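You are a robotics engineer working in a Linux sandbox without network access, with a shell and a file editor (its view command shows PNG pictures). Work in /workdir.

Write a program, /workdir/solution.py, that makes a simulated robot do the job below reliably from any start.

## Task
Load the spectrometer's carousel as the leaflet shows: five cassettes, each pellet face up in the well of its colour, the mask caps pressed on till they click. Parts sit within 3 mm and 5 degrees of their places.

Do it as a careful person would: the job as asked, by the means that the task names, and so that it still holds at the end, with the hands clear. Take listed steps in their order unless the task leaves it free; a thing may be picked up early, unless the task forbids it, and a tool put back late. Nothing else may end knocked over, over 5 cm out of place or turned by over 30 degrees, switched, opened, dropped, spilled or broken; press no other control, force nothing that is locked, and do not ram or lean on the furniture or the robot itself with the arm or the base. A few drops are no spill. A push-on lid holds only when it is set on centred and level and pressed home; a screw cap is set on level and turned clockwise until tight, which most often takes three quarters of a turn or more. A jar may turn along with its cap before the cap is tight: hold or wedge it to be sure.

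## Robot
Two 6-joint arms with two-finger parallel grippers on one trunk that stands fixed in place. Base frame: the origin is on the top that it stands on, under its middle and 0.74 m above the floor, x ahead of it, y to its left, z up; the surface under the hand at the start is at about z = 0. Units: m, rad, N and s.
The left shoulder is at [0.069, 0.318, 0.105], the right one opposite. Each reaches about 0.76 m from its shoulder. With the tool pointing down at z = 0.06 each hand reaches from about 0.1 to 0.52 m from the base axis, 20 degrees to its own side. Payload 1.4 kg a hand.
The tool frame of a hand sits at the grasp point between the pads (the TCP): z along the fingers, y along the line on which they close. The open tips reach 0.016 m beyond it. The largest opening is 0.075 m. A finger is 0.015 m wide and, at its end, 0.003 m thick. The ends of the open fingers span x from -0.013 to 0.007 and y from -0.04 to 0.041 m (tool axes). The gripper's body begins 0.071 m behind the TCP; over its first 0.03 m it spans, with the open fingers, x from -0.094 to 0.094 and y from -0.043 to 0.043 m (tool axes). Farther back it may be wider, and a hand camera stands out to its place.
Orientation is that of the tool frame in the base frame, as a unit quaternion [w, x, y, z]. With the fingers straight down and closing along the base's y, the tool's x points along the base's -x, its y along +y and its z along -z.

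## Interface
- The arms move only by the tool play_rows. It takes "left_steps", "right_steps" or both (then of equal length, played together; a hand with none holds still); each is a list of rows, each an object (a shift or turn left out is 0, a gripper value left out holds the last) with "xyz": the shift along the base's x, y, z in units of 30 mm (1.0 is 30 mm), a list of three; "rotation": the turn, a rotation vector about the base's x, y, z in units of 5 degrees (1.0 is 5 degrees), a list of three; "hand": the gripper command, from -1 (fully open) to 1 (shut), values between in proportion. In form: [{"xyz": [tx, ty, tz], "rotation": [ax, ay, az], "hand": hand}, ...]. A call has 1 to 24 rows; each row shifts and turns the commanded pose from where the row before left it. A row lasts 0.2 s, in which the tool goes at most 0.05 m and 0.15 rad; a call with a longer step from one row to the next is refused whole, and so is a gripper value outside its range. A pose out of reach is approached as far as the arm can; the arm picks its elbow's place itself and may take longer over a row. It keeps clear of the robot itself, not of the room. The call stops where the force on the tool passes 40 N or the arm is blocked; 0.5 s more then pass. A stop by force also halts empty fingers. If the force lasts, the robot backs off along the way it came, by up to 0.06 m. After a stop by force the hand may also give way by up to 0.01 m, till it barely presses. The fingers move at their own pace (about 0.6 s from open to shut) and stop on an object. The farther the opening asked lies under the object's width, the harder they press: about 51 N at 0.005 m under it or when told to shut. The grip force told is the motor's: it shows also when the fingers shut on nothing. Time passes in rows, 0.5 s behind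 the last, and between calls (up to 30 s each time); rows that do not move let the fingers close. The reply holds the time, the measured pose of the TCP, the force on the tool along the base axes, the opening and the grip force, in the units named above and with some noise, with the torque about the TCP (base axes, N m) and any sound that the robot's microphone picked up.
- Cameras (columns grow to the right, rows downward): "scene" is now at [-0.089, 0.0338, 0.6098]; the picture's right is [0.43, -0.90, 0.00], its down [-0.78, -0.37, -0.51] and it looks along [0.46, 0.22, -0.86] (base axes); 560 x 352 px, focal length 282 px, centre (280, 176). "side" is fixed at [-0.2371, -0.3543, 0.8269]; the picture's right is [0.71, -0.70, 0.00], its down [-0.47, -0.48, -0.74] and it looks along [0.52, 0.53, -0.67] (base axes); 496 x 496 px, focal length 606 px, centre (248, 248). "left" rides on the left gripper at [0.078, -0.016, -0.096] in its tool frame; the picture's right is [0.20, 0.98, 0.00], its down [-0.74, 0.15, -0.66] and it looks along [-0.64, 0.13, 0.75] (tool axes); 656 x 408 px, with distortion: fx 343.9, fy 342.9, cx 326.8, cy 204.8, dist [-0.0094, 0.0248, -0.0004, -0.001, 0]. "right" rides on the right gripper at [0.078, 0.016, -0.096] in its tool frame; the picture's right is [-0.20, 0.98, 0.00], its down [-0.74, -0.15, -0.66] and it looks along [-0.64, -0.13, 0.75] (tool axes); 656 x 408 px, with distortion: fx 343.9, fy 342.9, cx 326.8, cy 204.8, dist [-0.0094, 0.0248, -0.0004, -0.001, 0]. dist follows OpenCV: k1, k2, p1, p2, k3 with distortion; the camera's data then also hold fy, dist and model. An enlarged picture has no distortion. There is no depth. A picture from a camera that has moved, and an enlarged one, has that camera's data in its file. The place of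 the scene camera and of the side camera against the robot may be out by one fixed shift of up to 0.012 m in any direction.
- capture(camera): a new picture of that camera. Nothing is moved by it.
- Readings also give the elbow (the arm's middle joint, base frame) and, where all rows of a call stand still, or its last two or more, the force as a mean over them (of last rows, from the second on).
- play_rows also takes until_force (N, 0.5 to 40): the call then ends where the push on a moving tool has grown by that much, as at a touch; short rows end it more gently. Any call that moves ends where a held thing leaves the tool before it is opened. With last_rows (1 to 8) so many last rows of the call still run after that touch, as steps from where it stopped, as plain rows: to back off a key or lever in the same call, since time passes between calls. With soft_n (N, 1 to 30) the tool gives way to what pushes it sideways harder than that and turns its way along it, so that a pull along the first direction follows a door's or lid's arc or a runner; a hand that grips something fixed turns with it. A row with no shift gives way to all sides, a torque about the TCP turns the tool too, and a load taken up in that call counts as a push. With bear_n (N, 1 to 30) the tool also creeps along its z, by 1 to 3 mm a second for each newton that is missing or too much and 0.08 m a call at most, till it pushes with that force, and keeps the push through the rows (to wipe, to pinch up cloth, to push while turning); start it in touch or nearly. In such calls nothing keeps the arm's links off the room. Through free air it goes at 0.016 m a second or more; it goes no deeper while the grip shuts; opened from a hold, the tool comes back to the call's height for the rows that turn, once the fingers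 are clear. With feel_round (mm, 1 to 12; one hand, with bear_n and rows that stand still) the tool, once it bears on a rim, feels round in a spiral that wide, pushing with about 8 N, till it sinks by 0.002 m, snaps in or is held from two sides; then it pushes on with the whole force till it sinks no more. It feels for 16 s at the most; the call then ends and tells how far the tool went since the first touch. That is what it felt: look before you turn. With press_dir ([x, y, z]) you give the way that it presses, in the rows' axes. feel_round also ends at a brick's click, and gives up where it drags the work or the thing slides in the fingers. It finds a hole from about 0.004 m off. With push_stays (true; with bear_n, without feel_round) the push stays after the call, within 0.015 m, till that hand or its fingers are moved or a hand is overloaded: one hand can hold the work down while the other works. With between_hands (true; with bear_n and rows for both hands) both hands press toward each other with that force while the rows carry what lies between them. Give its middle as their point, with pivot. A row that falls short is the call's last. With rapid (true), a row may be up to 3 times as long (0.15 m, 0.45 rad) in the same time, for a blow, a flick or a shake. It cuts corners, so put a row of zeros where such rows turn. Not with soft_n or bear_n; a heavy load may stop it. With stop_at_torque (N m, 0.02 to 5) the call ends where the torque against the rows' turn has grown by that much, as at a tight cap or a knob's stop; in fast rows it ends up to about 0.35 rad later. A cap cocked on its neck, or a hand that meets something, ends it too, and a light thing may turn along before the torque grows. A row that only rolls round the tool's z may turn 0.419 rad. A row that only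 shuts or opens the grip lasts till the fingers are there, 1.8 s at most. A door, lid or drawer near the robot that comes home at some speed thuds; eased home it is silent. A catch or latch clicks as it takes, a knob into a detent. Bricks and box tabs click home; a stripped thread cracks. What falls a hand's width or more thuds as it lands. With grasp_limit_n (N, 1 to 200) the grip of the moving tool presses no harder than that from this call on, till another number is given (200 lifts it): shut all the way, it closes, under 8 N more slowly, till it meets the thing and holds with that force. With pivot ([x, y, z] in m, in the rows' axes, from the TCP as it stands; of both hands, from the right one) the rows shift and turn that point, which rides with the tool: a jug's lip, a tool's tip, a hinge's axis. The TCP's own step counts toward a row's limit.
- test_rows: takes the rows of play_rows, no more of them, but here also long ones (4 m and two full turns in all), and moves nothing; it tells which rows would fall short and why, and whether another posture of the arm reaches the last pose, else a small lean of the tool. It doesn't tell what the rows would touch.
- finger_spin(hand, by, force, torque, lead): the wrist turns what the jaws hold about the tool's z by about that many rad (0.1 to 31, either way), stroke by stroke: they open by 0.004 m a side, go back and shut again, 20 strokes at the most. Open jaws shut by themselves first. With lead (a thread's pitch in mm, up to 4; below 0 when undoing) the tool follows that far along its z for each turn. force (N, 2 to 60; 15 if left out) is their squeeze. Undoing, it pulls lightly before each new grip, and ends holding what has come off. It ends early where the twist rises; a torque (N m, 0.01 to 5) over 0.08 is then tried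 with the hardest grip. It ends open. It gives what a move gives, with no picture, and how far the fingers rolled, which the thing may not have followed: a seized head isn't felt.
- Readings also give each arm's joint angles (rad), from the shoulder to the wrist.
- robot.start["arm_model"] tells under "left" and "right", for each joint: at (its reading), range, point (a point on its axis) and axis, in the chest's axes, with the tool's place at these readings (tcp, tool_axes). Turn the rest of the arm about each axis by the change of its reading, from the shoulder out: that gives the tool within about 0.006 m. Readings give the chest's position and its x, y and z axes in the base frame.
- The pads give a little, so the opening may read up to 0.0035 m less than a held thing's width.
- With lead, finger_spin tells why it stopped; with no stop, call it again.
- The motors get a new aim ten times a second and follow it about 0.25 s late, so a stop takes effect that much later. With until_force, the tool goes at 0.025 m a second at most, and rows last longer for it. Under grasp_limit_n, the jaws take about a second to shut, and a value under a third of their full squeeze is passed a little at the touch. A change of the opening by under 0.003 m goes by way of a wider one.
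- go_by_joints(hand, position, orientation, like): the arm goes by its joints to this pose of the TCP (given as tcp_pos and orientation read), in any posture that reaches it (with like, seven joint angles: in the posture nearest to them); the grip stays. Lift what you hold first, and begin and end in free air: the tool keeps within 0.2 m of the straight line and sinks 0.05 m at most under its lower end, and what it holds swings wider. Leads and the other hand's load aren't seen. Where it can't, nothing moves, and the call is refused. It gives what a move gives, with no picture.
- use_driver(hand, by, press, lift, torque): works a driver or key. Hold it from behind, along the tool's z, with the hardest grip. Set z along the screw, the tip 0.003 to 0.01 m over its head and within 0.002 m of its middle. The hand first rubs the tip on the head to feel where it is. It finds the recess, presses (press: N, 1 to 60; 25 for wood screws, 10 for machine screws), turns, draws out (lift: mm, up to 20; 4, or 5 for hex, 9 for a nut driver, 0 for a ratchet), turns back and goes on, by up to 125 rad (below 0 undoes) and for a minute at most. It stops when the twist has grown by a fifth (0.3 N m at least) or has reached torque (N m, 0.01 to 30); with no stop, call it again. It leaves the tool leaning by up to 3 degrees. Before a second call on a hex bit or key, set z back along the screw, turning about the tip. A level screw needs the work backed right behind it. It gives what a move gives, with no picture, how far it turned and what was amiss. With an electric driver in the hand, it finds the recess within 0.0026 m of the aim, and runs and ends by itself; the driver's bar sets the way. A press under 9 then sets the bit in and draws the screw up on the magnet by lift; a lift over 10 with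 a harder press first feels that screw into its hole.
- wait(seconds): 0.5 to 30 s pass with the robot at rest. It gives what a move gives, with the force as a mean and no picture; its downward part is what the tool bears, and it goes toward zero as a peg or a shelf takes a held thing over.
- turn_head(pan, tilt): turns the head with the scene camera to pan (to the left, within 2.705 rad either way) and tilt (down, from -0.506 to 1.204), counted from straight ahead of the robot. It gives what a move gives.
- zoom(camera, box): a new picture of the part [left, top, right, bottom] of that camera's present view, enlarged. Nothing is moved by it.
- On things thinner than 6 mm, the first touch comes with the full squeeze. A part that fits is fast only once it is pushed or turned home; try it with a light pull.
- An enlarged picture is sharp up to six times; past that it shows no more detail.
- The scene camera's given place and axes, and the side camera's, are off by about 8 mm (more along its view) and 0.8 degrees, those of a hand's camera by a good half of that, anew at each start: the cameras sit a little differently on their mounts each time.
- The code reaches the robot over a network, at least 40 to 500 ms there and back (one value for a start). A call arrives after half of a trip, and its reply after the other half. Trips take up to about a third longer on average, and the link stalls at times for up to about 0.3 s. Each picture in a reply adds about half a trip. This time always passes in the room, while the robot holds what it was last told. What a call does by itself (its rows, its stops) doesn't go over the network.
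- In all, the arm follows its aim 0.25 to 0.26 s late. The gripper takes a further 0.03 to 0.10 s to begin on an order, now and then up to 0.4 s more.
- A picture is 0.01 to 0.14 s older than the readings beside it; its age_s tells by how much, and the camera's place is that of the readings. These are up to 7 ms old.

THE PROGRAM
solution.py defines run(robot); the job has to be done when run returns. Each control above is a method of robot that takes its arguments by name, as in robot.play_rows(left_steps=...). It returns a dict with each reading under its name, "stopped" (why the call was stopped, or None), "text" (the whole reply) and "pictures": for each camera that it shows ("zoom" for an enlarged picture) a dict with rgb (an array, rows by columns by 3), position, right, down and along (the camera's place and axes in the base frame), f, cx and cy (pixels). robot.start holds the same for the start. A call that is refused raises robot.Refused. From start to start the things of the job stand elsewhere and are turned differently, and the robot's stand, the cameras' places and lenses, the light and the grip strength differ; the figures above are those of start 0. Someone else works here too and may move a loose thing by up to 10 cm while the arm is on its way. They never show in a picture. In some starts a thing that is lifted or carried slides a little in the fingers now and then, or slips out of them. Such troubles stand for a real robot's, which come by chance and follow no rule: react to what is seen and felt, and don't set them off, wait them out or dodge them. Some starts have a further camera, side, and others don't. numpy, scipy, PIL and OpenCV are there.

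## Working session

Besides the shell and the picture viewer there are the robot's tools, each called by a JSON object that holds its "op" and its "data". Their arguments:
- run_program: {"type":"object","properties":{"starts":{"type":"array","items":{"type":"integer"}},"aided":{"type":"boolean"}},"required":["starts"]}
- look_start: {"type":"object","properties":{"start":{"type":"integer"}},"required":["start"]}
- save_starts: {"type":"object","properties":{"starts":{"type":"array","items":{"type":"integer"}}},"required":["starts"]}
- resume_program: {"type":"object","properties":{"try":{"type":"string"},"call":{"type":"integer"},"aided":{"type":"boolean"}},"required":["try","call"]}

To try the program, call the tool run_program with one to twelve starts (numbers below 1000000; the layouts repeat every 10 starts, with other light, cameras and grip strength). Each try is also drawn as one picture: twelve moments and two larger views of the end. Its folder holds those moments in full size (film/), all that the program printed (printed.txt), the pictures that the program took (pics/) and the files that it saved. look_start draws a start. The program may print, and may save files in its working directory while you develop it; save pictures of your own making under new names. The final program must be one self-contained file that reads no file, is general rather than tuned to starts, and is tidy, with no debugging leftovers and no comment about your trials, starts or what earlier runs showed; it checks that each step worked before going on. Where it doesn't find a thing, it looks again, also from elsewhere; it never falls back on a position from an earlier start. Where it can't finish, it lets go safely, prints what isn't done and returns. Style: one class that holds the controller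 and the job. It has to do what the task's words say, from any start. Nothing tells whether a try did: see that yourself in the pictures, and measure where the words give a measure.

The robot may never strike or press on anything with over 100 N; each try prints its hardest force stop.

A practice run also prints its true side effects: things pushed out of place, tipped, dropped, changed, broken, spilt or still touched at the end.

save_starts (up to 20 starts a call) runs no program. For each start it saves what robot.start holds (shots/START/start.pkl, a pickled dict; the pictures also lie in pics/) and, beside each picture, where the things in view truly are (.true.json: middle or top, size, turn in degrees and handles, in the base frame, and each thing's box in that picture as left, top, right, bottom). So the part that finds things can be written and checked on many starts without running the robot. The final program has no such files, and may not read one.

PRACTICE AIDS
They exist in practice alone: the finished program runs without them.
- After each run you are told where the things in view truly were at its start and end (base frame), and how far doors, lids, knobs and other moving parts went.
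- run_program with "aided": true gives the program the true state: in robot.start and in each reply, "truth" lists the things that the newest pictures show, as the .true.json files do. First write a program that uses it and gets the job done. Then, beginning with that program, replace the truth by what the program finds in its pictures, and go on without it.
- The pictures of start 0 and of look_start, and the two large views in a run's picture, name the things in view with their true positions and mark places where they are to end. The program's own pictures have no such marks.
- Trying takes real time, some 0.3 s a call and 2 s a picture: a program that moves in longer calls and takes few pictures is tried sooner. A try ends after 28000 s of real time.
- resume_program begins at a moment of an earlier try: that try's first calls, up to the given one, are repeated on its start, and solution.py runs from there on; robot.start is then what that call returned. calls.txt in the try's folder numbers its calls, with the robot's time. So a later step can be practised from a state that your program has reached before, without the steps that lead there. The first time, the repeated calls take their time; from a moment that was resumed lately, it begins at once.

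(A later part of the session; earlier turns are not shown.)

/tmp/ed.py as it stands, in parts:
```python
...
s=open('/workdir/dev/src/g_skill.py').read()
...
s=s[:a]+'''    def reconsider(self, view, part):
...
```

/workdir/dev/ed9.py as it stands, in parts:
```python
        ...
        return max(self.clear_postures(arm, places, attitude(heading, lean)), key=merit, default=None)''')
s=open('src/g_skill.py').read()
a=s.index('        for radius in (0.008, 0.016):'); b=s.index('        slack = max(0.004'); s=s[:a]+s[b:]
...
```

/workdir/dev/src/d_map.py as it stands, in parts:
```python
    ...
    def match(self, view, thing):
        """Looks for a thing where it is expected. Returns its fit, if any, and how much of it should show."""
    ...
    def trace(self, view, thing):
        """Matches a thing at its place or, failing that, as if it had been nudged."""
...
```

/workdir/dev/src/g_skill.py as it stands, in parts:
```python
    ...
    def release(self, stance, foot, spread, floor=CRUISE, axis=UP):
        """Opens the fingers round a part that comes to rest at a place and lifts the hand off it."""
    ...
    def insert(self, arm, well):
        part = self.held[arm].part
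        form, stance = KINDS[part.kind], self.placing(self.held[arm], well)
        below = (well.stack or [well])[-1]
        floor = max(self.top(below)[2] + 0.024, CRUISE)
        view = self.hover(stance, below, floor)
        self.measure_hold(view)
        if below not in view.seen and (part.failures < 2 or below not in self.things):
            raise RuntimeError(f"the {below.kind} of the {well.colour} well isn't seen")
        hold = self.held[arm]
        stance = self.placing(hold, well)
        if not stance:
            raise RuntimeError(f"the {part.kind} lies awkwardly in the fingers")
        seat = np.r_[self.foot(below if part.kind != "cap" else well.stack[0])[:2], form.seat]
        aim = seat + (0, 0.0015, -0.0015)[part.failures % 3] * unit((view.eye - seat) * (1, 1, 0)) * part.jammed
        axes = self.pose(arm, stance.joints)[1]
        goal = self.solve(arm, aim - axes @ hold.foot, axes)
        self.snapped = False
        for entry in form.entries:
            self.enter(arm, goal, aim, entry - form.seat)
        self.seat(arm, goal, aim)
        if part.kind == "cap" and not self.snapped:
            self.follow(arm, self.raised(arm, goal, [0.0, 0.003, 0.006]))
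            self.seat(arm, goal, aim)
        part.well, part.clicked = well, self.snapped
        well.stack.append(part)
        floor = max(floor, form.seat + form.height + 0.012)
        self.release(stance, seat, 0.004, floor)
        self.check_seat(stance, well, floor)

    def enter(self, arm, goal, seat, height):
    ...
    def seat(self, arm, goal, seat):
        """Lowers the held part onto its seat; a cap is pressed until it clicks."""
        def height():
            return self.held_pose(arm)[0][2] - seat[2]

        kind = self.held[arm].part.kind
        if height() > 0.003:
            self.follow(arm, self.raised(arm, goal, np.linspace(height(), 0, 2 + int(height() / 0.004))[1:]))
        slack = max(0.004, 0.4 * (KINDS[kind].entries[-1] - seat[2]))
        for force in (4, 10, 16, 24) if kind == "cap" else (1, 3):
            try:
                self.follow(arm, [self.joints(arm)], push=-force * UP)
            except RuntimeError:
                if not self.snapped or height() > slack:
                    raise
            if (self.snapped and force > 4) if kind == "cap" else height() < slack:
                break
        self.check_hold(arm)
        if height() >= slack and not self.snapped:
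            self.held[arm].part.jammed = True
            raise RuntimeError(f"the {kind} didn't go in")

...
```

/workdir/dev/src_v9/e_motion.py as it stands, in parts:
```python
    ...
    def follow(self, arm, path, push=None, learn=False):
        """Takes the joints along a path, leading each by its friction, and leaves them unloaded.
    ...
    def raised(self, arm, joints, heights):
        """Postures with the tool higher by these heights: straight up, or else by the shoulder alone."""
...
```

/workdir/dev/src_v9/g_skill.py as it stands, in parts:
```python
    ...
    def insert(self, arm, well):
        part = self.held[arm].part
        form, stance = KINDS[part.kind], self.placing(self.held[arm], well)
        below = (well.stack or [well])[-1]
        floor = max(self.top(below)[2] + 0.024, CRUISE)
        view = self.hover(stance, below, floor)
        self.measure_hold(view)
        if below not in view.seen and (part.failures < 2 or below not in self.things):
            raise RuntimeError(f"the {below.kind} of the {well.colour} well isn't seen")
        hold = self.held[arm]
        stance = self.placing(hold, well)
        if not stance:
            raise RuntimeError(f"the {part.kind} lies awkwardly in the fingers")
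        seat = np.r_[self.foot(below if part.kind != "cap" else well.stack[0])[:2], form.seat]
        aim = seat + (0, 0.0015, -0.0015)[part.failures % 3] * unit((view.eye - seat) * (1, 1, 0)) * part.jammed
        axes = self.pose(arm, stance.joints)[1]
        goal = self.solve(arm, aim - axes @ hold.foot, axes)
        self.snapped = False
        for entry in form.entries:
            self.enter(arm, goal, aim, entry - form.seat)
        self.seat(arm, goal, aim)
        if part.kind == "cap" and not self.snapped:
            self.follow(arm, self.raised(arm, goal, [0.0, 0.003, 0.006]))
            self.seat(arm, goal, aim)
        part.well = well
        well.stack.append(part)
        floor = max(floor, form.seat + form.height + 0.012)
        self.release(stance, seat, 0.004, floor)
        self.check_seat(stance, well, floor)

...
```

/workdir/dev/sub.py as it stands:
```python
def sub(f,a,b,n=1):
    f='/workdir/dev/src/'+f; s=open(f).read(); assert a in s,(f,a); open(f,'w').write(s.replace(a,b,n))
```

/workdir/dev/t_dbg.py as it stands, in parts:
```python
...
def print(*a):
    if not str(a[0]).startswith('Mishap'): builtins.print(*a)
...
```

```bash
cd /workdir/dev; cp -r src src_v10; cat > /tmp/p.py <<'E'
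import sys; sys.path.insert(0,'/workdir/dev')
from sub import sub
sub('g_skill.py','''        if part.kind == "cap" and not self.snapped:
            self.follow(arm, self.raised(arm, goal, [0.0, 0.003, 0.006]))
            self.seat(arm, goal, aim)
''','')
sub('g_skill.py','''        """Lowers the held part onto its seat; a cap is pressed until it clicks."""''','''        """Lowers the held part onto its seat; a cap is pressed, and eased in between, until it clicks."""''')
sub('g_skill.py','''        kind = self.held[arm].part.kind
        if height() > 0.003:''','''        part, kind = self.held[arm].part, self.held[arm].part.kind
        if height() > 0.003:''')
sub('g_skill.py','for force in (4, 10, 16, 24) if','for force in (4, 10, 16, 24, 0, 12, 24, 0) if')
sub('g_skill.py','(self.snapped and force > 4)','(self.snapped and force != 4)')
sub('g_skill.py','''        if height() >= slack and not self.snapped:
            self.held[arm].part.jammed = True
            raise RuntimeError(f"the {kind} didn't go in")''','''        if not self.snapped and (height() >= slack or kind == "cap" and not part.jammed):
            part.jammed = True
            raise RuntimeError(f"the {kind} didn't go home")''')
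sub('g_skill.py','''        part.well, part.clicked = well, self.snapped
''','''        part.well = well
''')
sub('g_skill.py','''        self.release(stance, seat, 0.004, floor)
''','''        self.release(stance, seat, 0.004, floor)
        part.clicked = self.snapped
''')
E
python3 /tmp/p.py; grep -h "OVERLOOK.* 45$" ../runs/044*/trace.txt | wc -l; grep -H "perched" ../runs/044*/trace.txt | cut -c9-150; python3 - <<'E'
import glob,re,numpy as np
np.set_printoptions(precision=1,suppress=True,linewidth=200)
R=[]
for d in sorted(glob.glob('/workdir/runs/0[34]*/trace.txt')):
    T=open(d).read().split('\n'); n=int(d.split('/')[-2][:3])
    if n<37: continue
    for i,l in enumerate(T):
        if 'before press' in l and 'entered' in ''.join(T[i-2:i]):
            e=[x for x in T[i-2:i] if 'entered' in x][-1]; v=[float(x) for x in re.findall(r'-?\d+\.\d*',e.split('entered')[1])[:3]]
            h=[x for x in T[i-9:i] if 'hold dfoot' in x]; s=[x for x in T[i+1:i+8] if 'seated' in x]
            if not h or not s: continue
            hv=[float(x) for x in re.findall(r'-?\d+\.\d*',h[-1].split('dfoot')[1])[:6]]
            R.append(v+hv+[int(re.match(r'\[(\d+)',s[0])[1])-int(re.match(r'\[(\d+)',l)[1])])
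R=np.array(R); print(len(R)); print(np.histogram(R[:,2],np.arange(0,11))[0])
for lo,hi in((0,5),(5,7),(7,11)):
    m=(R[:,2]>=lo)&(R[:,2]<hi); print(lo,hi,m.sum(),'mean',R[m].mean(0),'sd',R[m].std(0))
E
```

```text
0
044_start60/trace.txt:[294 v42]   perched support in 5 views: ['support[284.3 224. ] z 37 axis [58. 20. 79.]'] 10s
044_start62/trace.txt:[276 v41]   perched body in 4 views: [] 12s
044_start62/trace.txt:[663 v95]   perched support in 4 views: [] 11s
044_start63/trace.txt:[153 v28]   perched body in 5 views: [] 12s
044_start64/trace.txt:[647 v84]   perched pellet in 5 views: [] 9s
044_start65/trace.txt:[137 v27]   perched body in 5 views: ['body[ 317.9 -113.5] z 28 axis [  1.   6. 100.]'] 14s
044_start65/trace.txt:[398 v57]   perched support in 5 views: ['support[ 394.4 -116.6]~[ 0.2 -1.  -0. ] z 21 axis [ 21. -98.  -4.]'] 11s
044_start65/trace.txt:[522 v72]   perched support in 5 views: ['support[ 310.2 -171.6] z 39 axis [ 79. -11.  60.]'] 11s
044_start66/trace.txt:[504 v68]   perched support in 5 views: [] 12s
044_start68/trace.txt:[438 v60]   perched support in 5 views: [] 12s
044_start68/trace.txt:[862 v115]   perched cap in 5 views: [] 12s
044_start69/trace.txt:[656 v84]   perched cap in 5 views: [] 14s
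221
[10 66 71 41  6  2  4 11 10  0]
0 5 194 mean [-1.   0.1  2.3  0.6  0.  -0.4 -0.4  0.   0.2  2.3] sd [0.5 0.6 0.9 0.4 0.3 0.3 0.3 0.  0.1 0.4]
5 7 6 mean [-0.4 -0.1  6.2  0.5  0.2 -0.8 -0.6  0.   0.4  3.2] sd [1.  0.2 0.7 0.5 0.2 0.2 0.6 0.  0.5 0.4]
7 11 21 mean [ 0.3  0.2  8.   0.6  0.  -0.4 -0.5  0.   0.3  4.3] sd [1.3 0.7 0.5 0.6 0.2 0.6 0.6 0.  0.4 1.3]
```

```bash
cd /workdir/dev; ls; ls src; cat build.sh; tail -20 t_h4.py; wc -l src/*
```

```text
ba.py
ba1.py
ba2.py
ba3.py
base0.py
base1.py
build.sh
calls.py
clean_v9.py
crop.py
dr.py
dv.py
dv2.py
e1.py
e2.py
e3.py
e4.py
e5.py
e6.py
ed1.py
ed2.py
ed3.py
ed4.py
ed5.py
ed6.py
ed7.py
ed8.py
ed9.py
ends.py
f.sh
f1.py
f2.py
fin.py
hs.py
kin.py
km.py
lay.py
ld.py
lint.py
mkres.py
mp.py
ms.py
o1.py
o10.py
o2.py
o3.py
o4.py
o5.py
o6.py
o7.py
o8.py
o9.py
plot.py
pv.py
r1.py
r2.py
rec.sh
s1.py
s2.py
s3.py
sh.py
sl.py
src
src_v1
src_v10
src_v2
src_v3
src_v4
src_v5
src_v6
src_v7
src_v8
src_v9
st.py
sub.py
t1.py
t_collect.py
t_dbg.py
t_e1.py
t_e2.py
t_e3.py
t_h1.py
t_h2.py
t_h3.py
t_h4.py
t_p.py
t_scan.py
t_state.py
t_x.py
tb.py
tb2.py
tc.py
tf.py
tl.py
tm.py
to.py
tp.py
tq.py
tq2.py
tv.py
u1.py
u10.py
u11.py
u12.py
u13.py
u2.py
u3.py
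u4.py
u5.py
u6.py
u7.py
u8.py
u9.py
ud.py
wl.py
x1.py
x2.py
x3.py
x4.py
y1.py
y2.py
y3.py
y4.py
y5.py
y6.py
a_head.py
b_model.py
c_vision.py
d_map.py
e_motion.py
f_plan.py
g_skill.py
h_job.py
z_run.py
#!/bin/sh
# build.sh [tail.py]: assembles solution.py; with a tail, a practice version
cd /workdir/dev; cat src/*.py "$@" > ../solution.py; python3 -m py_compile ../solution.py && wc -l ../solution.py; rm -rf ../__pycache__
            play(**{key:R}); r=play(**{key:[{'hand':1.0}]}); r=dict(r); r['stopped']='dropped for practice'; s.reading=r
            s.say('DROP %s from %s carousel %s'%(kind,s.pose(arm)[0]*1e3,s.carousel()*1e3),True); s.dropped=kind; return r
        spy.play_rows=rows; s.dropped=None
    def snap(s):
        rng=s.__dict__.pop('rng'); r=super().snap(); s.rng=rng; return r
    def look(s,*a,**k):
        v=super().look(*a,**k)
        if s.dropped:
            s.say('  after drop '+'; '.join('%s %s'%(np.array(t['centre'])*1e3,t['tilt']) for t in s.robot.truth if t['name'].endswith(s.dropped))); s.dropped=None
        return v
    def insert(s,arm,well):
        if s.events and s.loaded()>=s.events[0] and not s.early: s.events.pop(0); s.armed=s.rng.uniform(.1,1.1); s.early=s.rng.random()<.6
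        try: super().insert(arm,well)
        finally: s.armed=None
    def pick(s,p):
        if s.events and s.loaded()>=s.events[0] and s.early: s.events.pop(0); s.armed=s.rng.uniform(.6,1.1); s.early=s.rng.random()<.6
        try: super().pick(p)
        finally: s.armed=None
SEED,NDROPS=2,4
Debug=Dropper
   230 src/a_head.py
    91 src/b_model.py
   325 src/c_vision.py
   432 src/d_map.py
   137 src/e_motion.py
   293 src/f_plan.py
   251 src/g_skill.py
   255 src/h_job.py
     4 src/z_run.py
  2018 total
```

```bash
cd /workdir/dev; cat src/g_skill.py
```

```text
    # ---------------------------------------------------------------- handling the parts

    def lookouts(self, stance, thing, floor):
        """Postures above a stance from which the hand's camera sees a thing, the best first."""
        arm, cylinders = stance.arm, self.obstacles()
        above = self.ascent(arm, stance.joints, floor)[-1]
        place, axes = self.pose(arm, above)
        aside = unit(np.cross(UP, axes[:, 2] - axes[:, 0]))
        shifts = np.array([ahead * np.cross(aside, UP) + side * aside + up * UP for up in (0, 0.04)
                           for ahead in (0, -0.03, 0.03, -0.06, 0.06) for side in (0, -0.035, 0.035)])
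        postures = self.solve(arm, place + shifts, np.tile(axes, (len(shifts), 1, 1)))
        opening = self.reading[arm + "_opening"] if self.held[arm] else stance.opening
        costs = self.risks(arm, postures, opening, cylinders) + 25 * norm(shifts)
        others = [self.cylinder(other) for other in self.things if other is not thing]
        for k in np.flatnonzero(np.isfinite(costs)):
            view = self.preview(arm, postures[k])
            self.cover_fingers(view, opening)
            points, _, _, shown = self.outline(view, thing.kind, self.foot(thing), thing.axis)
            shown &= ~self.shadowed(view, points, self.screens(view) + others)
            costs[k] += 20 * max(0, 0.7 - shown.mean()) ** 2 + 2 * (1 - shown.mean()) - 3 * unit(view.eye - self.top(thing))[2]
            if self.gaps(arm, np.linspace(postures[k], above, 4), opening, cylinders)[0].min() < 0.003:
                costs[k] = np.inf
        found = []
        while len(found) < 3 and np.isfinite(costs.min()):
            found.append(postures[costs.argmin()])
            costs[norm(shifts - shifts[costs.argmin()]) < 0.045] = np.inf
        return found or [above]

    def hover(self, stance, thing, floor=CRUISE, discover=()):
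        """Goes above a stance and looks for a thing, from up to three sides; returns the last view."""
        arm, expected = stance.arm, self.foot(thing)
        for lookout in self.lookouts(stance, thing, floor):
            self.travel(arm, lookout, stance.opening, [stance.joints])
            self.check_hold(arm)
            view = self.look(arm, discover, focus=expected)
            if thing in view.seen or thing not in self.things or thing.perched:
                break
        return view

    def lower(self, arm, goal, height):
        """Goes over a posture, then straight down to a height above it."""
        start = max(height, self.pose(arm)[0][2] - self.pose(arm, goal)[0][2])
        heights = height + (start - height) * np.linspace(1, 0, 4 + int((start - height) / 0.008)) ** 1.5
        path = self.uncramped(arm, self.raised(arm, goal, heights[::-1]))[::-1]
        self.follow(arm, [*self.eased([self.joints(arm), path[0]]), *path[1:]])

    def reconsider(self, view, part):
        """Tries the other places and ways in which a part could rest, if it has fallen or fits poorly."""
        fit, screens, ground = part.fit, part.fit.screens, self.ground(part)
        within = 0.02 * view.focal[0] / norm(fit.top - view.eye)
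        for axes in ([UP], LYING) if fit.quality < 0.85 else ():
            for other in self.search(view, part.kind, axes, ground, within=within, screens=screens, most=3):
                fallen = part.fallen or abs(other.axis @ part.axis) < 0.5
                other = self.refit(view, other, screens, fallen)
                if other and other.quality > max(fit.quality, part.fit.quality) + 0.12:
                    fit, part.fallen = other, fallen
        moved, fit = fit is not part.fit, part.fallen and self.refit(view, fit, screens) or fit
        axis = resting(fit.axis)
        if moved or axis @ part.axis < 0.5:
            ground[:2] = (fit.foot + fit.top)[:2] / 2
            self.set_down(part, self.foot_over(part.kind, ground, axis), 0.01, axis)
            self.correct(view, self.top(part), fit.top, fit.spread, part.slot)
        part.fallen &= abs(axis[2]) < 0.5

    def sight(self, plan):
        """Hovers over the part of a plan and finds it afresh; returns how far its place was off."""
        part = plan.hold.part
        expected, axis = self.ground(part), part.axis
        view = self.hover(plan, part, max(CRUISE, self.cylinder(part)[4] + 0.019), ORDER)
        if part.perched:
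            return np.zeros(3)
        if part not in view.seen:
            self.lose(part)
            self.discover(view, part.kind)
            raise RuntimeError(f"a {part.kind} isn't where it was")
        self.reconsider(view, part)
        if part.axis @ axis < 0.99:
            raise RuntimeError(f"a {part.kind} lies otherwise than it seemed")
        return self.ground(part) - expected

    def pick(self, grasp):
        arm, hold, part = grasp.arm, grasp.hold, grasp.hold.part
        self.sight(grasp)
        form, ground, axes = KINDS[part.kind], self.ground(part), self.pose(arm, grasp.joints)[1]
        middle, point = self.foot(part) + form.height / 2 * part.axis, hold.foot + form.height / 2 * hold.axis
        goal, cylinders = self.solve(arm, middle - axes @ point, axes), self.around(part)
        if self.risks(arm, goal[None], grasp.opening, cylinders)[0] > grasp.cost + 3:
            raise RuntimeError(f"a {part.kind} needs another grasp")
        height = self.headroom(arm, goal, self.cylinder(part)[4] + 0.004)
        self.lower(arm, goal, height)
        place, axes = self.pose(arm, self.raised(arm, goal, height)[0])
        self.settle(arm, point, place + axes @ point, 0.2 * (grasp.opening - 2 * form.radius))
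        self.lower(arm, goal, 0)
        self.settle(arm, point, middle, (0.0016, 0.0016, 0.001))
        place, axes = self.pose(arm)
        if abs(place + axes @ point - middle)[2] > 0.003 + 0.001 * part.failures:
            raise RuntimeError(f"the hand doesn't come to rest at a {part.kind}")
        if abs(self.grip(arm, 0) + 0.0013 - 2 * form.radius) > 0.003:
            self.grip(arm, grasp.opening)
            self.spread[part.slot, part.slot] += np.eye(2) * 0.01 ** 2
            raise RuntimeError(f"the fingers missed a {part.kind}")
        place, axes = self.pose(arm)
        axis = unit(part.axis @ axes * (1, 0, 1))
        self.held[arm] = held_as(part, (middle - place) @ axes * (1, 0, 1) - form.height / 2 * axis, axis, hold.aside)
        self.forget(part)
        away = sum((unit(ground - (x, y, ground[2])) for x, y, radius, low, top in cylinders
                    if np.hypot(*(ground[:2] - (x, y))) < radius + form.radius + 0.003
                    and low < 0.03 and top > ground[2] + 0.005), np.zeros(3))
        beside = self.solve(arm, place + 0.005 * unit(away) + 0.0005 * UP, axes)
        if away.any() and np.isfinite(beside).all():
            self.follow(arm, np.linspace(self.joints(arm), beside, 3)[1:])
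        self.rise(arm, max(0.09, ground[2] + 0.02) if self.on_carousel(ground) else CRUISE)
        self.check_hold(arm)

    def check_hold(self, arm):
        if self.held[arm] and self.reading[arm + "_opening"] < 0.008:
            raise RuntimeError(f"a {self.held[arm].part.kind} slipped out of the fingers")

    def drag(self, plan):
        arm, part = plan.arm, plan.hold.part
        shift = self.sight(plan)
        place, axes = self.pose(arm, plan.joints)
        path = self.solve(arm, place + shift + np.linspace(0, 1, 9)[:, None] * plan.stroke, np.tile(axes, (9, 1, 1)))
        if not np.isfinite(path).all():
            raise RuntimeError(f"a {part.kind} needs another stroke")
        self.lower(arm, path[0], 0.01)
        place, axes = self.pose(arm, self.raised(arm, path[0], 0.01)[0])
        self.settle(arm, PAD, place + axes @ PAD, 0.002)
        self.set_down(part, self.foot(part) + 0.7 * plan.stroke, 0.012, part.axis)
        self.tumbled.add(part.kind)
        self.follow(arm, [*self.raised(arm, path[0], [0.006, 0.003]), *path], push=-plan.force * UP)
        self.rise(arm)

    def measure_hold(self, view):
        """Finds in a picture how the part lies in the fingers."""
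        arm = view.camera
        hold, (place, axes) = self.held[arm], self.pose(arm)
        form, (foot, axis) = KINDS[hold.part.kind], self.held_pose(arm)
        for slide, least in ((0.0, 0.6), (0.005, 0.75), (0.009, 0.75), (0.0, 0.5)):
            fit = self.fit(view, hold.part.kind, foot - slide * axis, axis, lean=0.06)
            if fit and fit.quality > least:
                break
        else:
            raise RuntimeError(f"the {hold.part.kind} in the fingers isn't recognised")
        miss = fit.top - foot - form.height * axis
        slid = norm(np.cross(miss, unit(fit.top - view.eye))) > 0.0022
        top = fit.top - fit.spread @ np.linalg.solve(np.eye(3) * (0.004 if slid else 0.0008) ** 2 + fit.spread, miss)
        axis = unit(fit.axis @ axes * (1, 0, 1))
        self.held[arm] = held_as(hold.part, (top - place) @ axes - form.height * axis, axis)

    def release(self, stance, foot, spread, floor=CRUISE, axis=UP):
        """Opens the fingers round a part that comes to rest at a place and lifts the hand off it."""
        arm, part = stance.arm, stance.hold.part
        self.send(arm, [self.joints(arm)])
        self.grip(arm, stance.opening)
        self.held[arm] = None
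        self.set_down(part, foot, spread, axis)
        self.rise(arm, floor)

    def set_aside(self, arm):
        stance = self.plan_aside(arm)
        if not stance:
            raise RuntimeError("there is no free place on the table")
        self.shunned.append((arm, stance.joints))
        self.travel(arm, self.ascent(arm, stance.joints)[-1], onward=[stance.joints])
        self.check_hold(arm)
        self.look(arm, ORDER, focus=stance.spot)
        if self.gaps(arm, stance.joints[None], stance.opening, self.obstacles())[0] < 0.0005:
            raise RuntimeError("a place on the table is no longer free")
        self.lower(arm, stance.joints, 0.002)
        self.follow(arm, [stance.joints], push=-0.5 * UP)
        self.check_hold(arm)
        part = stance.hold.part
        ground = np.r_[self.cylinder(part, self.held_pose(arm))[:2], 0]
        self.release(stance, self.foot_over(part.kind, ground, stance.axis), 0.004 + 0.015 * stance.fall, axis=stance.axis)
        self.shunned.pop()
        self.look(arm)

    def insert(self, arm, well):
        part = self.held[arm].part
        form, stance = KINDS[part.kind], self.placing(self.held[arm], well)
        below = (well.stack or [well])[-1]
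        floor = max(self.top(below)[2] + 0.024, CRUISE)
        view = self.hover(stance, below, floor)
        self.measure_hold(view)
        if below not in view.seen and (part.failures < 2 or below not in self.things):
            raise RuntimeError(f"the {below.kind} of the {well.colour} well isn't seen")
        hold = self.held[arm]
        stance = self.placing(hold, well)
        if not stance:
            raise RuntimeError(f"the {part.kind} lies awkwardly in the fingers")
        seat = np.r_[self.foot(below if part.kind != "cap" else well.stack[0])[:2], form.seat]
        aim = seat + (0, 0.0015, -0.0015)[part.failures % 3] * unit((view.eye - seat) * (1, 1, 0)) * part.jammed
        axes = self.pose(arm, stance.joints)[1]
        goal = self.solve(arm, aim - axes @ hold.foot, axes)
        self.snapped = False
        for entry in form.entries:
            self.enter(arm, goal, aim, entry - form.seat)
        self.seat(arm, goal, aim)
        part.well = well
        well.stack.append(part)
        floor = max(floor, form.seat + form.height + 0.012)
        self.release(stance, seat, 0.004, floor)
        part.clicked = self.snapped
        self.check_seat(stance, well, floor)

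    def enter(self, arm, goal, seat, height):
        """Aims the held part at a guide whose mouth is at a height above its seat, and starts it in."""
        point, reach = self.held[arm].foot, self.polar(arm, seat)[1] - 0.02
        mouth = self.raised(arm, goal, height - 0.001)[0]
        self.lower(arm, mouth - 0.005 / reach * SHOULDER, 0)
        ahead = self.settle(arm, point, seat + (height - 0.001) * UP, 0.0005, ahead=0.005 / reach)
        ahead += min(0.004, height - 0.001) / reach
        self.follow(arm, self.joints(arm) + np.linspace(0.25, 1, 4)[:, None] * ahead * SHOULDER)

    def seat(self, arm, goal, seat):
        """Lowers the held part onto its seat; a cap is pressed, and eased in between, until it clicks."""
        def height():
            return self.held_pose(arm)[0][2] - seat[2]

        part, kind = self.held[arm].part, self.held[arm].part.kind
        if height() > 0.003:
            self.follow(arm, self.raised(arm, goal, np.linspace(height(), 0, 2 + int(height() / 0.004))[1:]))
        slack = max(0.004, 0.4 * (KINDS[kind].entries[-1] - seat[2]))
        for force in (4, 10, 16, 24, 0, 12, 24, 0) if kind == "cap" else (1, 3):
            try:
                self.follow(arm, [self.joints(arm)], push=-force * UP)
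            except RuntimeError:
                if not self.snapped or height() > slack:
                    raise
            if (self.snapped and force != 4) if kind == "cap" else height() < slack:
                break
        self.check_hold(arm)
        if not self.snapped and (height() >= slack or kind == "cap" and not part.jammed):
            part.jammed = True
            raise RuntimeError(f"the {kind} didn't go home")

    def check_seat(self, stance, well, floor):
        """Looks whether the part that was put in last sits centred and level; if not, it is loose again."""
        part = well.stack[-1]
        seat = self.foot(well.stack[1] if part.kind == "pellet" else well)
        view = self.look(stance.arm)
        if part not in view.seen:
            view = self.hover(stance, part, floor)
        if part in view.seen:
            fit = self.fit(view, part.kind, part.fit.foot, part.fit.axis, view.screens, lean=0.2) or part.fit
            if norm((self.foot(part) - seat)[:2]) < 0.0028 and norm(fit.axis[:2]) < (0.06 if part.kind == "pellet" else 0.15):
                return
        self.unseat(part)
        raise RuntimeError(f"the {part.kind} in the {well.colour} well doesn't sit right")
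```

```bash
cd /workdir/dev; cat src/h_job.py src/z_run.py
```

```text
    # ---------------------------------------------------------------- the job

    def missing(self):
        """The kinds of which fewer than five are known."""
        known = [thing.kind for thing in self.things] + [hold.part.kind for hold in self.held.values() if hold]
        return [kind for kind in ("cap", "support", "body", "pellet", "well") if known.count(kind) < 5]

    def fallen_kinds(self):
        """The missing kinds of which a part may have come down anyhow."""
        return [kind for kind in self.missing() if kind in self.tumbled and "well" not in self.missing()]

    def park(self, swing):
        for arm in sorted(SIDE, key=lambda arm: -norm((self.joints(arm) - FOLDED)[1:])):
            self.travel(arm, FOLDED + SWING * SIDE[arm] * swing, alone=True)

    def survey(self):
        """Folds both arms aside, another way each time, and looks over the whole table with the scene camera."""
        self.surveys += 1
        self.park((1.7, 1.1, 0.1)[self.surveys % 3])
        size = np.array(self.robot.start["pictures"]["scene"]["rgb"].shape[1::-1])
        half = size / 2 * min(1, self.robot.start["pictures"]["scene"]["f"] / 620)
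        middle = np.r_[size / 2 - half, size / 2 + half]
        low = np.r_[size[0] / 2 - 1.3 * half[0], size[1] - 2.6 * half[1], size[0] / 2 + 1.3 * half[0], size[1]]
        tiles = [(pan, 1.17, middle) for pan in (0.55, -0.55)] + [(pan, 0.76, middle) for pan in (-1.2, -0.6, 0, 0.6, 1.2)]
        tiles += [(1.6, 1.17, middle), (1.4, 1.2, low), (-1.4, 1.2, low), (-1.6, 1.17, middle)]
        for pan, tilt, box in tiles:
            self.reading = self.robot.turn_head(pan=pan, tilt=tilt)
            self.look("scene", ("cap", "support", "body", "pellet", "well"),
                      [int(edge) for edge in np.clip(box, 0, np.tile(size, 2))])
        if self.loose("well"):
            self.reading = self.robot.turn_head(pan=float(np.arctan2(*self.carousel()[1::-1])), tilt=0.95)

    def clear_postures(self, arm, places, axes):
        """The postures for those of some tool poses that are within reach and clear of everything."""
        joints = self.solve(arm, places, axes)
        joints = joints[np.isfinite(joints).all(-1)]
        if len(joints):
            known, unknown, _ = self.gaps(arm, joints, WIDEST, self.obstacles())
            joints = joints[(known > 0.015) & (unknown > 0.015)]
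        return joints

    def viewpoints(self, arm, bearings, reaches, headings):
        """Clear postures above the table, at all these combinations."""
        bearing, reach, heading = (grid.ravel() for grid in np.meshgrid(bearings, reaches, headings, indexing="ij"))
        places = self.base(arm) + reach[:, None] * turn(2, bearing)[..., 0] + 0.135 * UP
        return self.clear_postures(arm, places, attitude(bearing + heading, np.interp(reach, (0.3, 0.5), (0.05, 0.3))))

    def vantage(self, arm, heading, centre, radius):
        """The posture at a heading from which a hand's camera sees most of a circle, or None."""
        def merit(posture):
            view = self.preview(arm, posture)
            self.cover_fingers(view, WIDEST)
            rim = self.project(view, self.circle(centre + 0.02 * UP, 0.8 * radius))[0]
            return self.open_at(view, rim).mean() + 0.6 * unit(view.eye - centre)[2]

        back, lean = np.array(list(product((-0.04, 0.0, 0.04, 0.08, 0.12), (-0.4, -0.2, 0.0, 0.2)))).T
        places = np.r_[centre[:2], 0.152] - np.outer(back, turn(2, heading)[:, 0])
        return max(self.clear_postures(arm, places, attitude(heading, lean)), key=merit, default=None)

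    def calibrate(self, arm):
        """Shows a hand's camera the known things from several postures, which tells the arm's errors."""
        if arm in self.calibrated:
            return
        bearing, reach = self.polar(arm, self.carousel())
        reaches, views = min(reach, 0.44) * np.array([1, 0.85, 0.7, 0.55]), []
        postures = [FOLDED + SWING * bearing]
        for swing, heading in ((0, 0), (-0.25, 0.9), (0.25, -0.9)):
            postures += list(self.viewpoints(arm, bearing + swing, reaches, heading)[:1])
        for posture in postures:
            self.travel(arm, posture, WIDEST)
            views.append(self.look(arm, self.missing()))
        self.find_fingertips(views)
        self.calibrated.append(arm)

    def overlook(self, centre, radius):
        """Looks down on a circle from several sides for a part that has fallen there.

        What several pictures agree on goes before what only one of them seems to show.
        """
        arm = self.nearest_arm(centre)
        self.calibrate(arm)
        views, known, doubtful = [], list(self.things), []
        for heading in np.linspace(-1.4, 1.4, 5) + 0.25 * np.sin(self.searches) + self.polar(arm, centre)[0]:
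            if (posture := self.vantage(arm, heading, centre, radius)) is not None:
                self.travel(arm, posture, WIDEST)
                views.append(self.look(arm, self.missing()))
                doubtful = [thing for thing in self.things if thing not in known and thing.score < 2]
                if not self.fallen_kinds() and not doubtful:
                    return
        self.things = [thing for thing in self.things if thing not in doubtful]
        for kind in self.fallen_kinds() if views else ():
            self.discover_perched(views, kind, centre, radius)
        self.things += [thing for thing in doubtful if thing.kind in self.missing()]

    def explore(self):
        """Looks with a hand's camera where a part may have fallen, or where most is still in doubt."""
        self.searches += 1
        if self.fallen_kinds() and (self.searches % 6 == 5 or self.doubt[self.cell(self.carousel())] > 0.4):
            self.doubt[norm((GROUND - self.carousel())[..., :2]) < DISC_RADIUS] = 0
            return self.overlook(self.carousel(), HEAP_RADIUS)
        if self.fallen_kinds() and self.searches % 3 == 1 and self.clues.max() > 2.5:
            clue = GROUND.reshape(-1, 3)[self.clues.argmax()]
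            self.clues -= (self.clues.max() + 8) * bump(clue, 0.04)
            return self.overlook(clue, 0.045)
        if self.searches % 6 == 0:
            self.tumbled.update(kind for kind in ORDER if kind in self.missing() and self.searches > 6)
            return self.survey()
        doubt = self.doubt * self.table * (self.in_reach(GROUND) & ~self.taken())
        cells = np.argsort(-doubt, axis=None)[:1500]
        points, doubt, plans = GROUND.reshape(-1, 3)[cells] + 0.01 * UP, doubt.ravel()[cells], []
        for arm in SIDE:
            screens = [cylinder for cylinder in self.obstacles() if cylinder[4] > 0.015]
            for joints in self.viewpoints(arm, np.arange(-2.4, 2.5, 0.3), (0.17, 0.3, 0.45), (0, -0.9, 0.9, -1.6, 1.6)):
                view = self.preview(arm, joints)
                pixels, depth = self.project(view, points)
                shown = (depth > 0.05) & (norm(points - view.eye) < 0.45) & self.open_at(view, pixels, 30)
                shown &= (pixels[:, 1] < 0.45 * view.size[1]) | (abs(pixels[:, 0] / view.size[0] - 0.5) > 0.35)
                gain = doubt[shown][~self.shadowed(view, points[shown], screens)].sum()
                gain *= (1 if arm in self.calibrated else 0.3) / (4 + norm(joints - self.joints(arm)))
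                shunned = any(other == arm and norm(joints - posture) < 0.1 for other, posture in self.shunned)
                plans.append(Record(arm=arm, joints=joints, cost=-gain * (not shunned)))
        plan = cheapest(plans)
        self.shunned.append((plan.arm, plan.joints))
        self.calibrate(plan.arm)
        self.travel(plan.arm, plan.joints, WIDEST)
        self.look(plan.arm, self.missing())

    def next_wells(self):
        """The kind of part that is due, and the wells that lack it, the far ones first."""
        wells = sorted(self.loose("well"), key=lambda well: -self.polar(self.main_arm(), self.foot(well))[1])
        stage = min(len(well.stack) for well in wells)
        return (ORDER[stage], [well for well in wells if len(well.stack) == stage]) if stage < len(ORDER) else (None, [])

    def fetch(self, kind, wells):
        """Takes up a part that is due, or makes one easier to take."""
        main = self.main_arm()
        parts = sorted(self.loose(kind), key=lambda part: part.failures + self.polar(main, self.foot(part))[1])
        parts = [part for part in parts if self.on_carousel(self.ground(part))] or parts
        pairs = [(part, well) for well in wells for part in parts if part.colour in ("plain", well.colour)]
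        if not pairs:
            return self.explore()
        for self.least_elbow, self.guard_margin in ((STEADY_ELBOW, self.guard_margin), (LOWER[2], 0.0)):
            plan = any_plan(self.plan(part, well) for part, well in pairs[:5])
            if plan := plan or any_plan(self.plan_clearing(part) for part, _ in pairs[:5]):
                break
        else:
            for part in [part for other in ORDER for part in self.loose(other) if part.score < 2 or other == kind]:
                self.lose(part)
            raise RuntimeError(f"no hand can get at a {kind}")
        if plan.arm not in self.calibrated:
            return self.calibrate(plan.arm)
        try:
            (self.pick if plan.stroke is None else self.drag)(plan)
        except RuntimeError:
            self.shunned.append((plan.arm, plan.joints))
            plan.hold.part.failures += 1
            self.guard_margin += 0.003
            if plan.hold.part.perched and not self.held[plan.arm]:
                self.lose(plan.hold.part)
            raise
        self.guard_margin = 0.0

    def deliver(self, arm, kind, wells):
        """Puts the held part in its well, or on the table where it has to be gripped anew."""
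        hold = self.held[arm]
        wells = [well for well in wells if hold.part.kind == kind and hold.part.colour in ("plain", well.colour)]
        well = not hold.aside and next((well for well in wells if self.placing(hold, well)), None)
        if not well:
            return self.set_aside(arm)
        try:
            self.insert(arm, well)
        except RuntimeError:
            hold.part.failures += 1
            if self.held[arm]:
                self.held[arm].aside = hold.part.failures % 3 == 0
            raise

    def recover(self):
        """Lifts both hands clear after a mishap and notes what has left the fingers."""
        for arm in SIDE:
            if self.held[arm] and self.reading[arm + "_opening"] < 0.008:
                self.suspect(self.pose(arm)[0])
                self.tumbled.add(self.held[arm].part.kind)
                self.held[arm] = None
            self.rise(arm, 0.11 if self.on_carousel(self.pose(arm)[0]) else CRUISE)

    def drop_stray_wells(self):
        """Drops from the map what was taken for a well but doesn't lie on a circle with the others."""
        wells = self.loose("well")
        feet = np.array([self.foot(well) for well in wells]).reshape(-1, 3)
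        chords = 2 * PITCH_RADIUS * np.sin(np.radians([36, 72]))
        partners = (abs(norm(feet[:, None] - feet)[..., None] - chords) < 0.015).any(-1).sum(-1)
        for well, count in zip(wells, partners):
            if count < partners.max() - 1 and not well.stack:
                self.lose(well)

    def advance(self):
        """Does the next thing that the job needs."""
        arm = next((arm for arm in SIDE if self.held[arm]), None)
        self.drop_stray_wells()
        if not self.loose("well"):
            self.survey()
        elif self.main_arm() not in self.calibrated:
            self.calibrate(self.main_arm())
        elif "well" in self.missing() or (self.missing() and self.searches < self.search_until and not arm):
            self.explore()
        elif arm:
            self.deliver(arm, *self.next_wells())
        else:
            self.fetch(*self.next_wells())

    def loaded(self):
        return sum(len(well.stack) for well in self.loose("well"))

    def attempt(self, action, *arguments):
        """Runs an action; after a mishap it lifts the hands clear. Tells whether it went through."""
        try:
            action(*arguments)
            return True
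        except (RuntimeError, self.robot.Refused) as error:
            print(f"Mishap: {error}")
            if action != self.recover:
                self.attempt(self.recover)
            return False

    def begin(self):
        self.view_of("scene", self.robot.start["pictures"]["scene"])
        for arm in SIDE:
            self.take_up(arm)
        for arm in SIDE:
            self.follow(arm, self.eased([self.joints(arm), FOLDED + SWING * self.joints(arm)[0]]))

    def finish(self):
        """Sets down what is still held, takes the hands away and tells what is left undone."""
        for arm in SIDE:
            for _ in range(3):
                if self.held[arm]:
                    self.attempt(self.set_aside, arm)
        self.attempt(self.park, 1.1)
        stacks = {well.colour: well.stack for well in self.loose("well")}
        for colour in TONES:
            lacking = ORDER[len(stacks.get(colour, ())):]
            if lacking:
                print(f"Not done: the {colour} well lacks its {', '.join(lacking)}.")
            elif not stacks[colour][-1].clicked:
                print(f"Not sure: the cap in the {colour} well was pressed down, but no click was heard.")

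    def load(self):
        self.attempt(self.begin)
        best = idle = 0
        while best < len(TONES) * len(ORDER) and idle < PATIENCE:
            self.attempt(self.advance)
            best, idle = (self.loaded(), 0) if self.loaded() > best else (best, idle + 1)
        self.finish()


def run(robot):
    CarouselLoader(robot).load()
```

```bash
cd /workdir/dev; sed -i 's/^SEED,NDROPS=2,4/SEED,NDROPS=3,3/' t_h4.py; ./build.sh && python3 lint.py; ./build.sh t_dbg.py t_h4.py; cat rec.sh
```

```text
2018 ../solution.py
unused globals ['run']
unused methods ['__init__']
attrs stored never read set()
record fields never read {None}
undefined self top
undefined thing top
longest 127 5
[]
2151 ../solution.py
#!/bin/sh
# rec.sh run: mishaps of each start, runs of equal ones merged
cd /workdir/runs; for d in $1_*; do echo "== $d $(grep -c DRAG $d/trace.txt) drags $(grep -c '] ASIDE' $d/trace.txt) asides $(grep -c EXPLORE $d/trace.txt) explores $(tail -1 $d/trace.txt | cut -c1-70)"; grep -E 'RECOVER|!!|Error' $d/trace.txt | sed 's/RECOVER RuntimeError: //' | awk '{k=$0; sub(/^\[[^]]*\] */,"",k); k=substr(k,1,'${2:-130}'); if(k!=p){if(p!="")print "  " f, p, (n>1?"x" n:""); p=k; n=0; f=$1 $2} n++} END{if(p!="")print "  " f,p,(n>1?"x" n:"")}' | head -${3:-9}; done
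```

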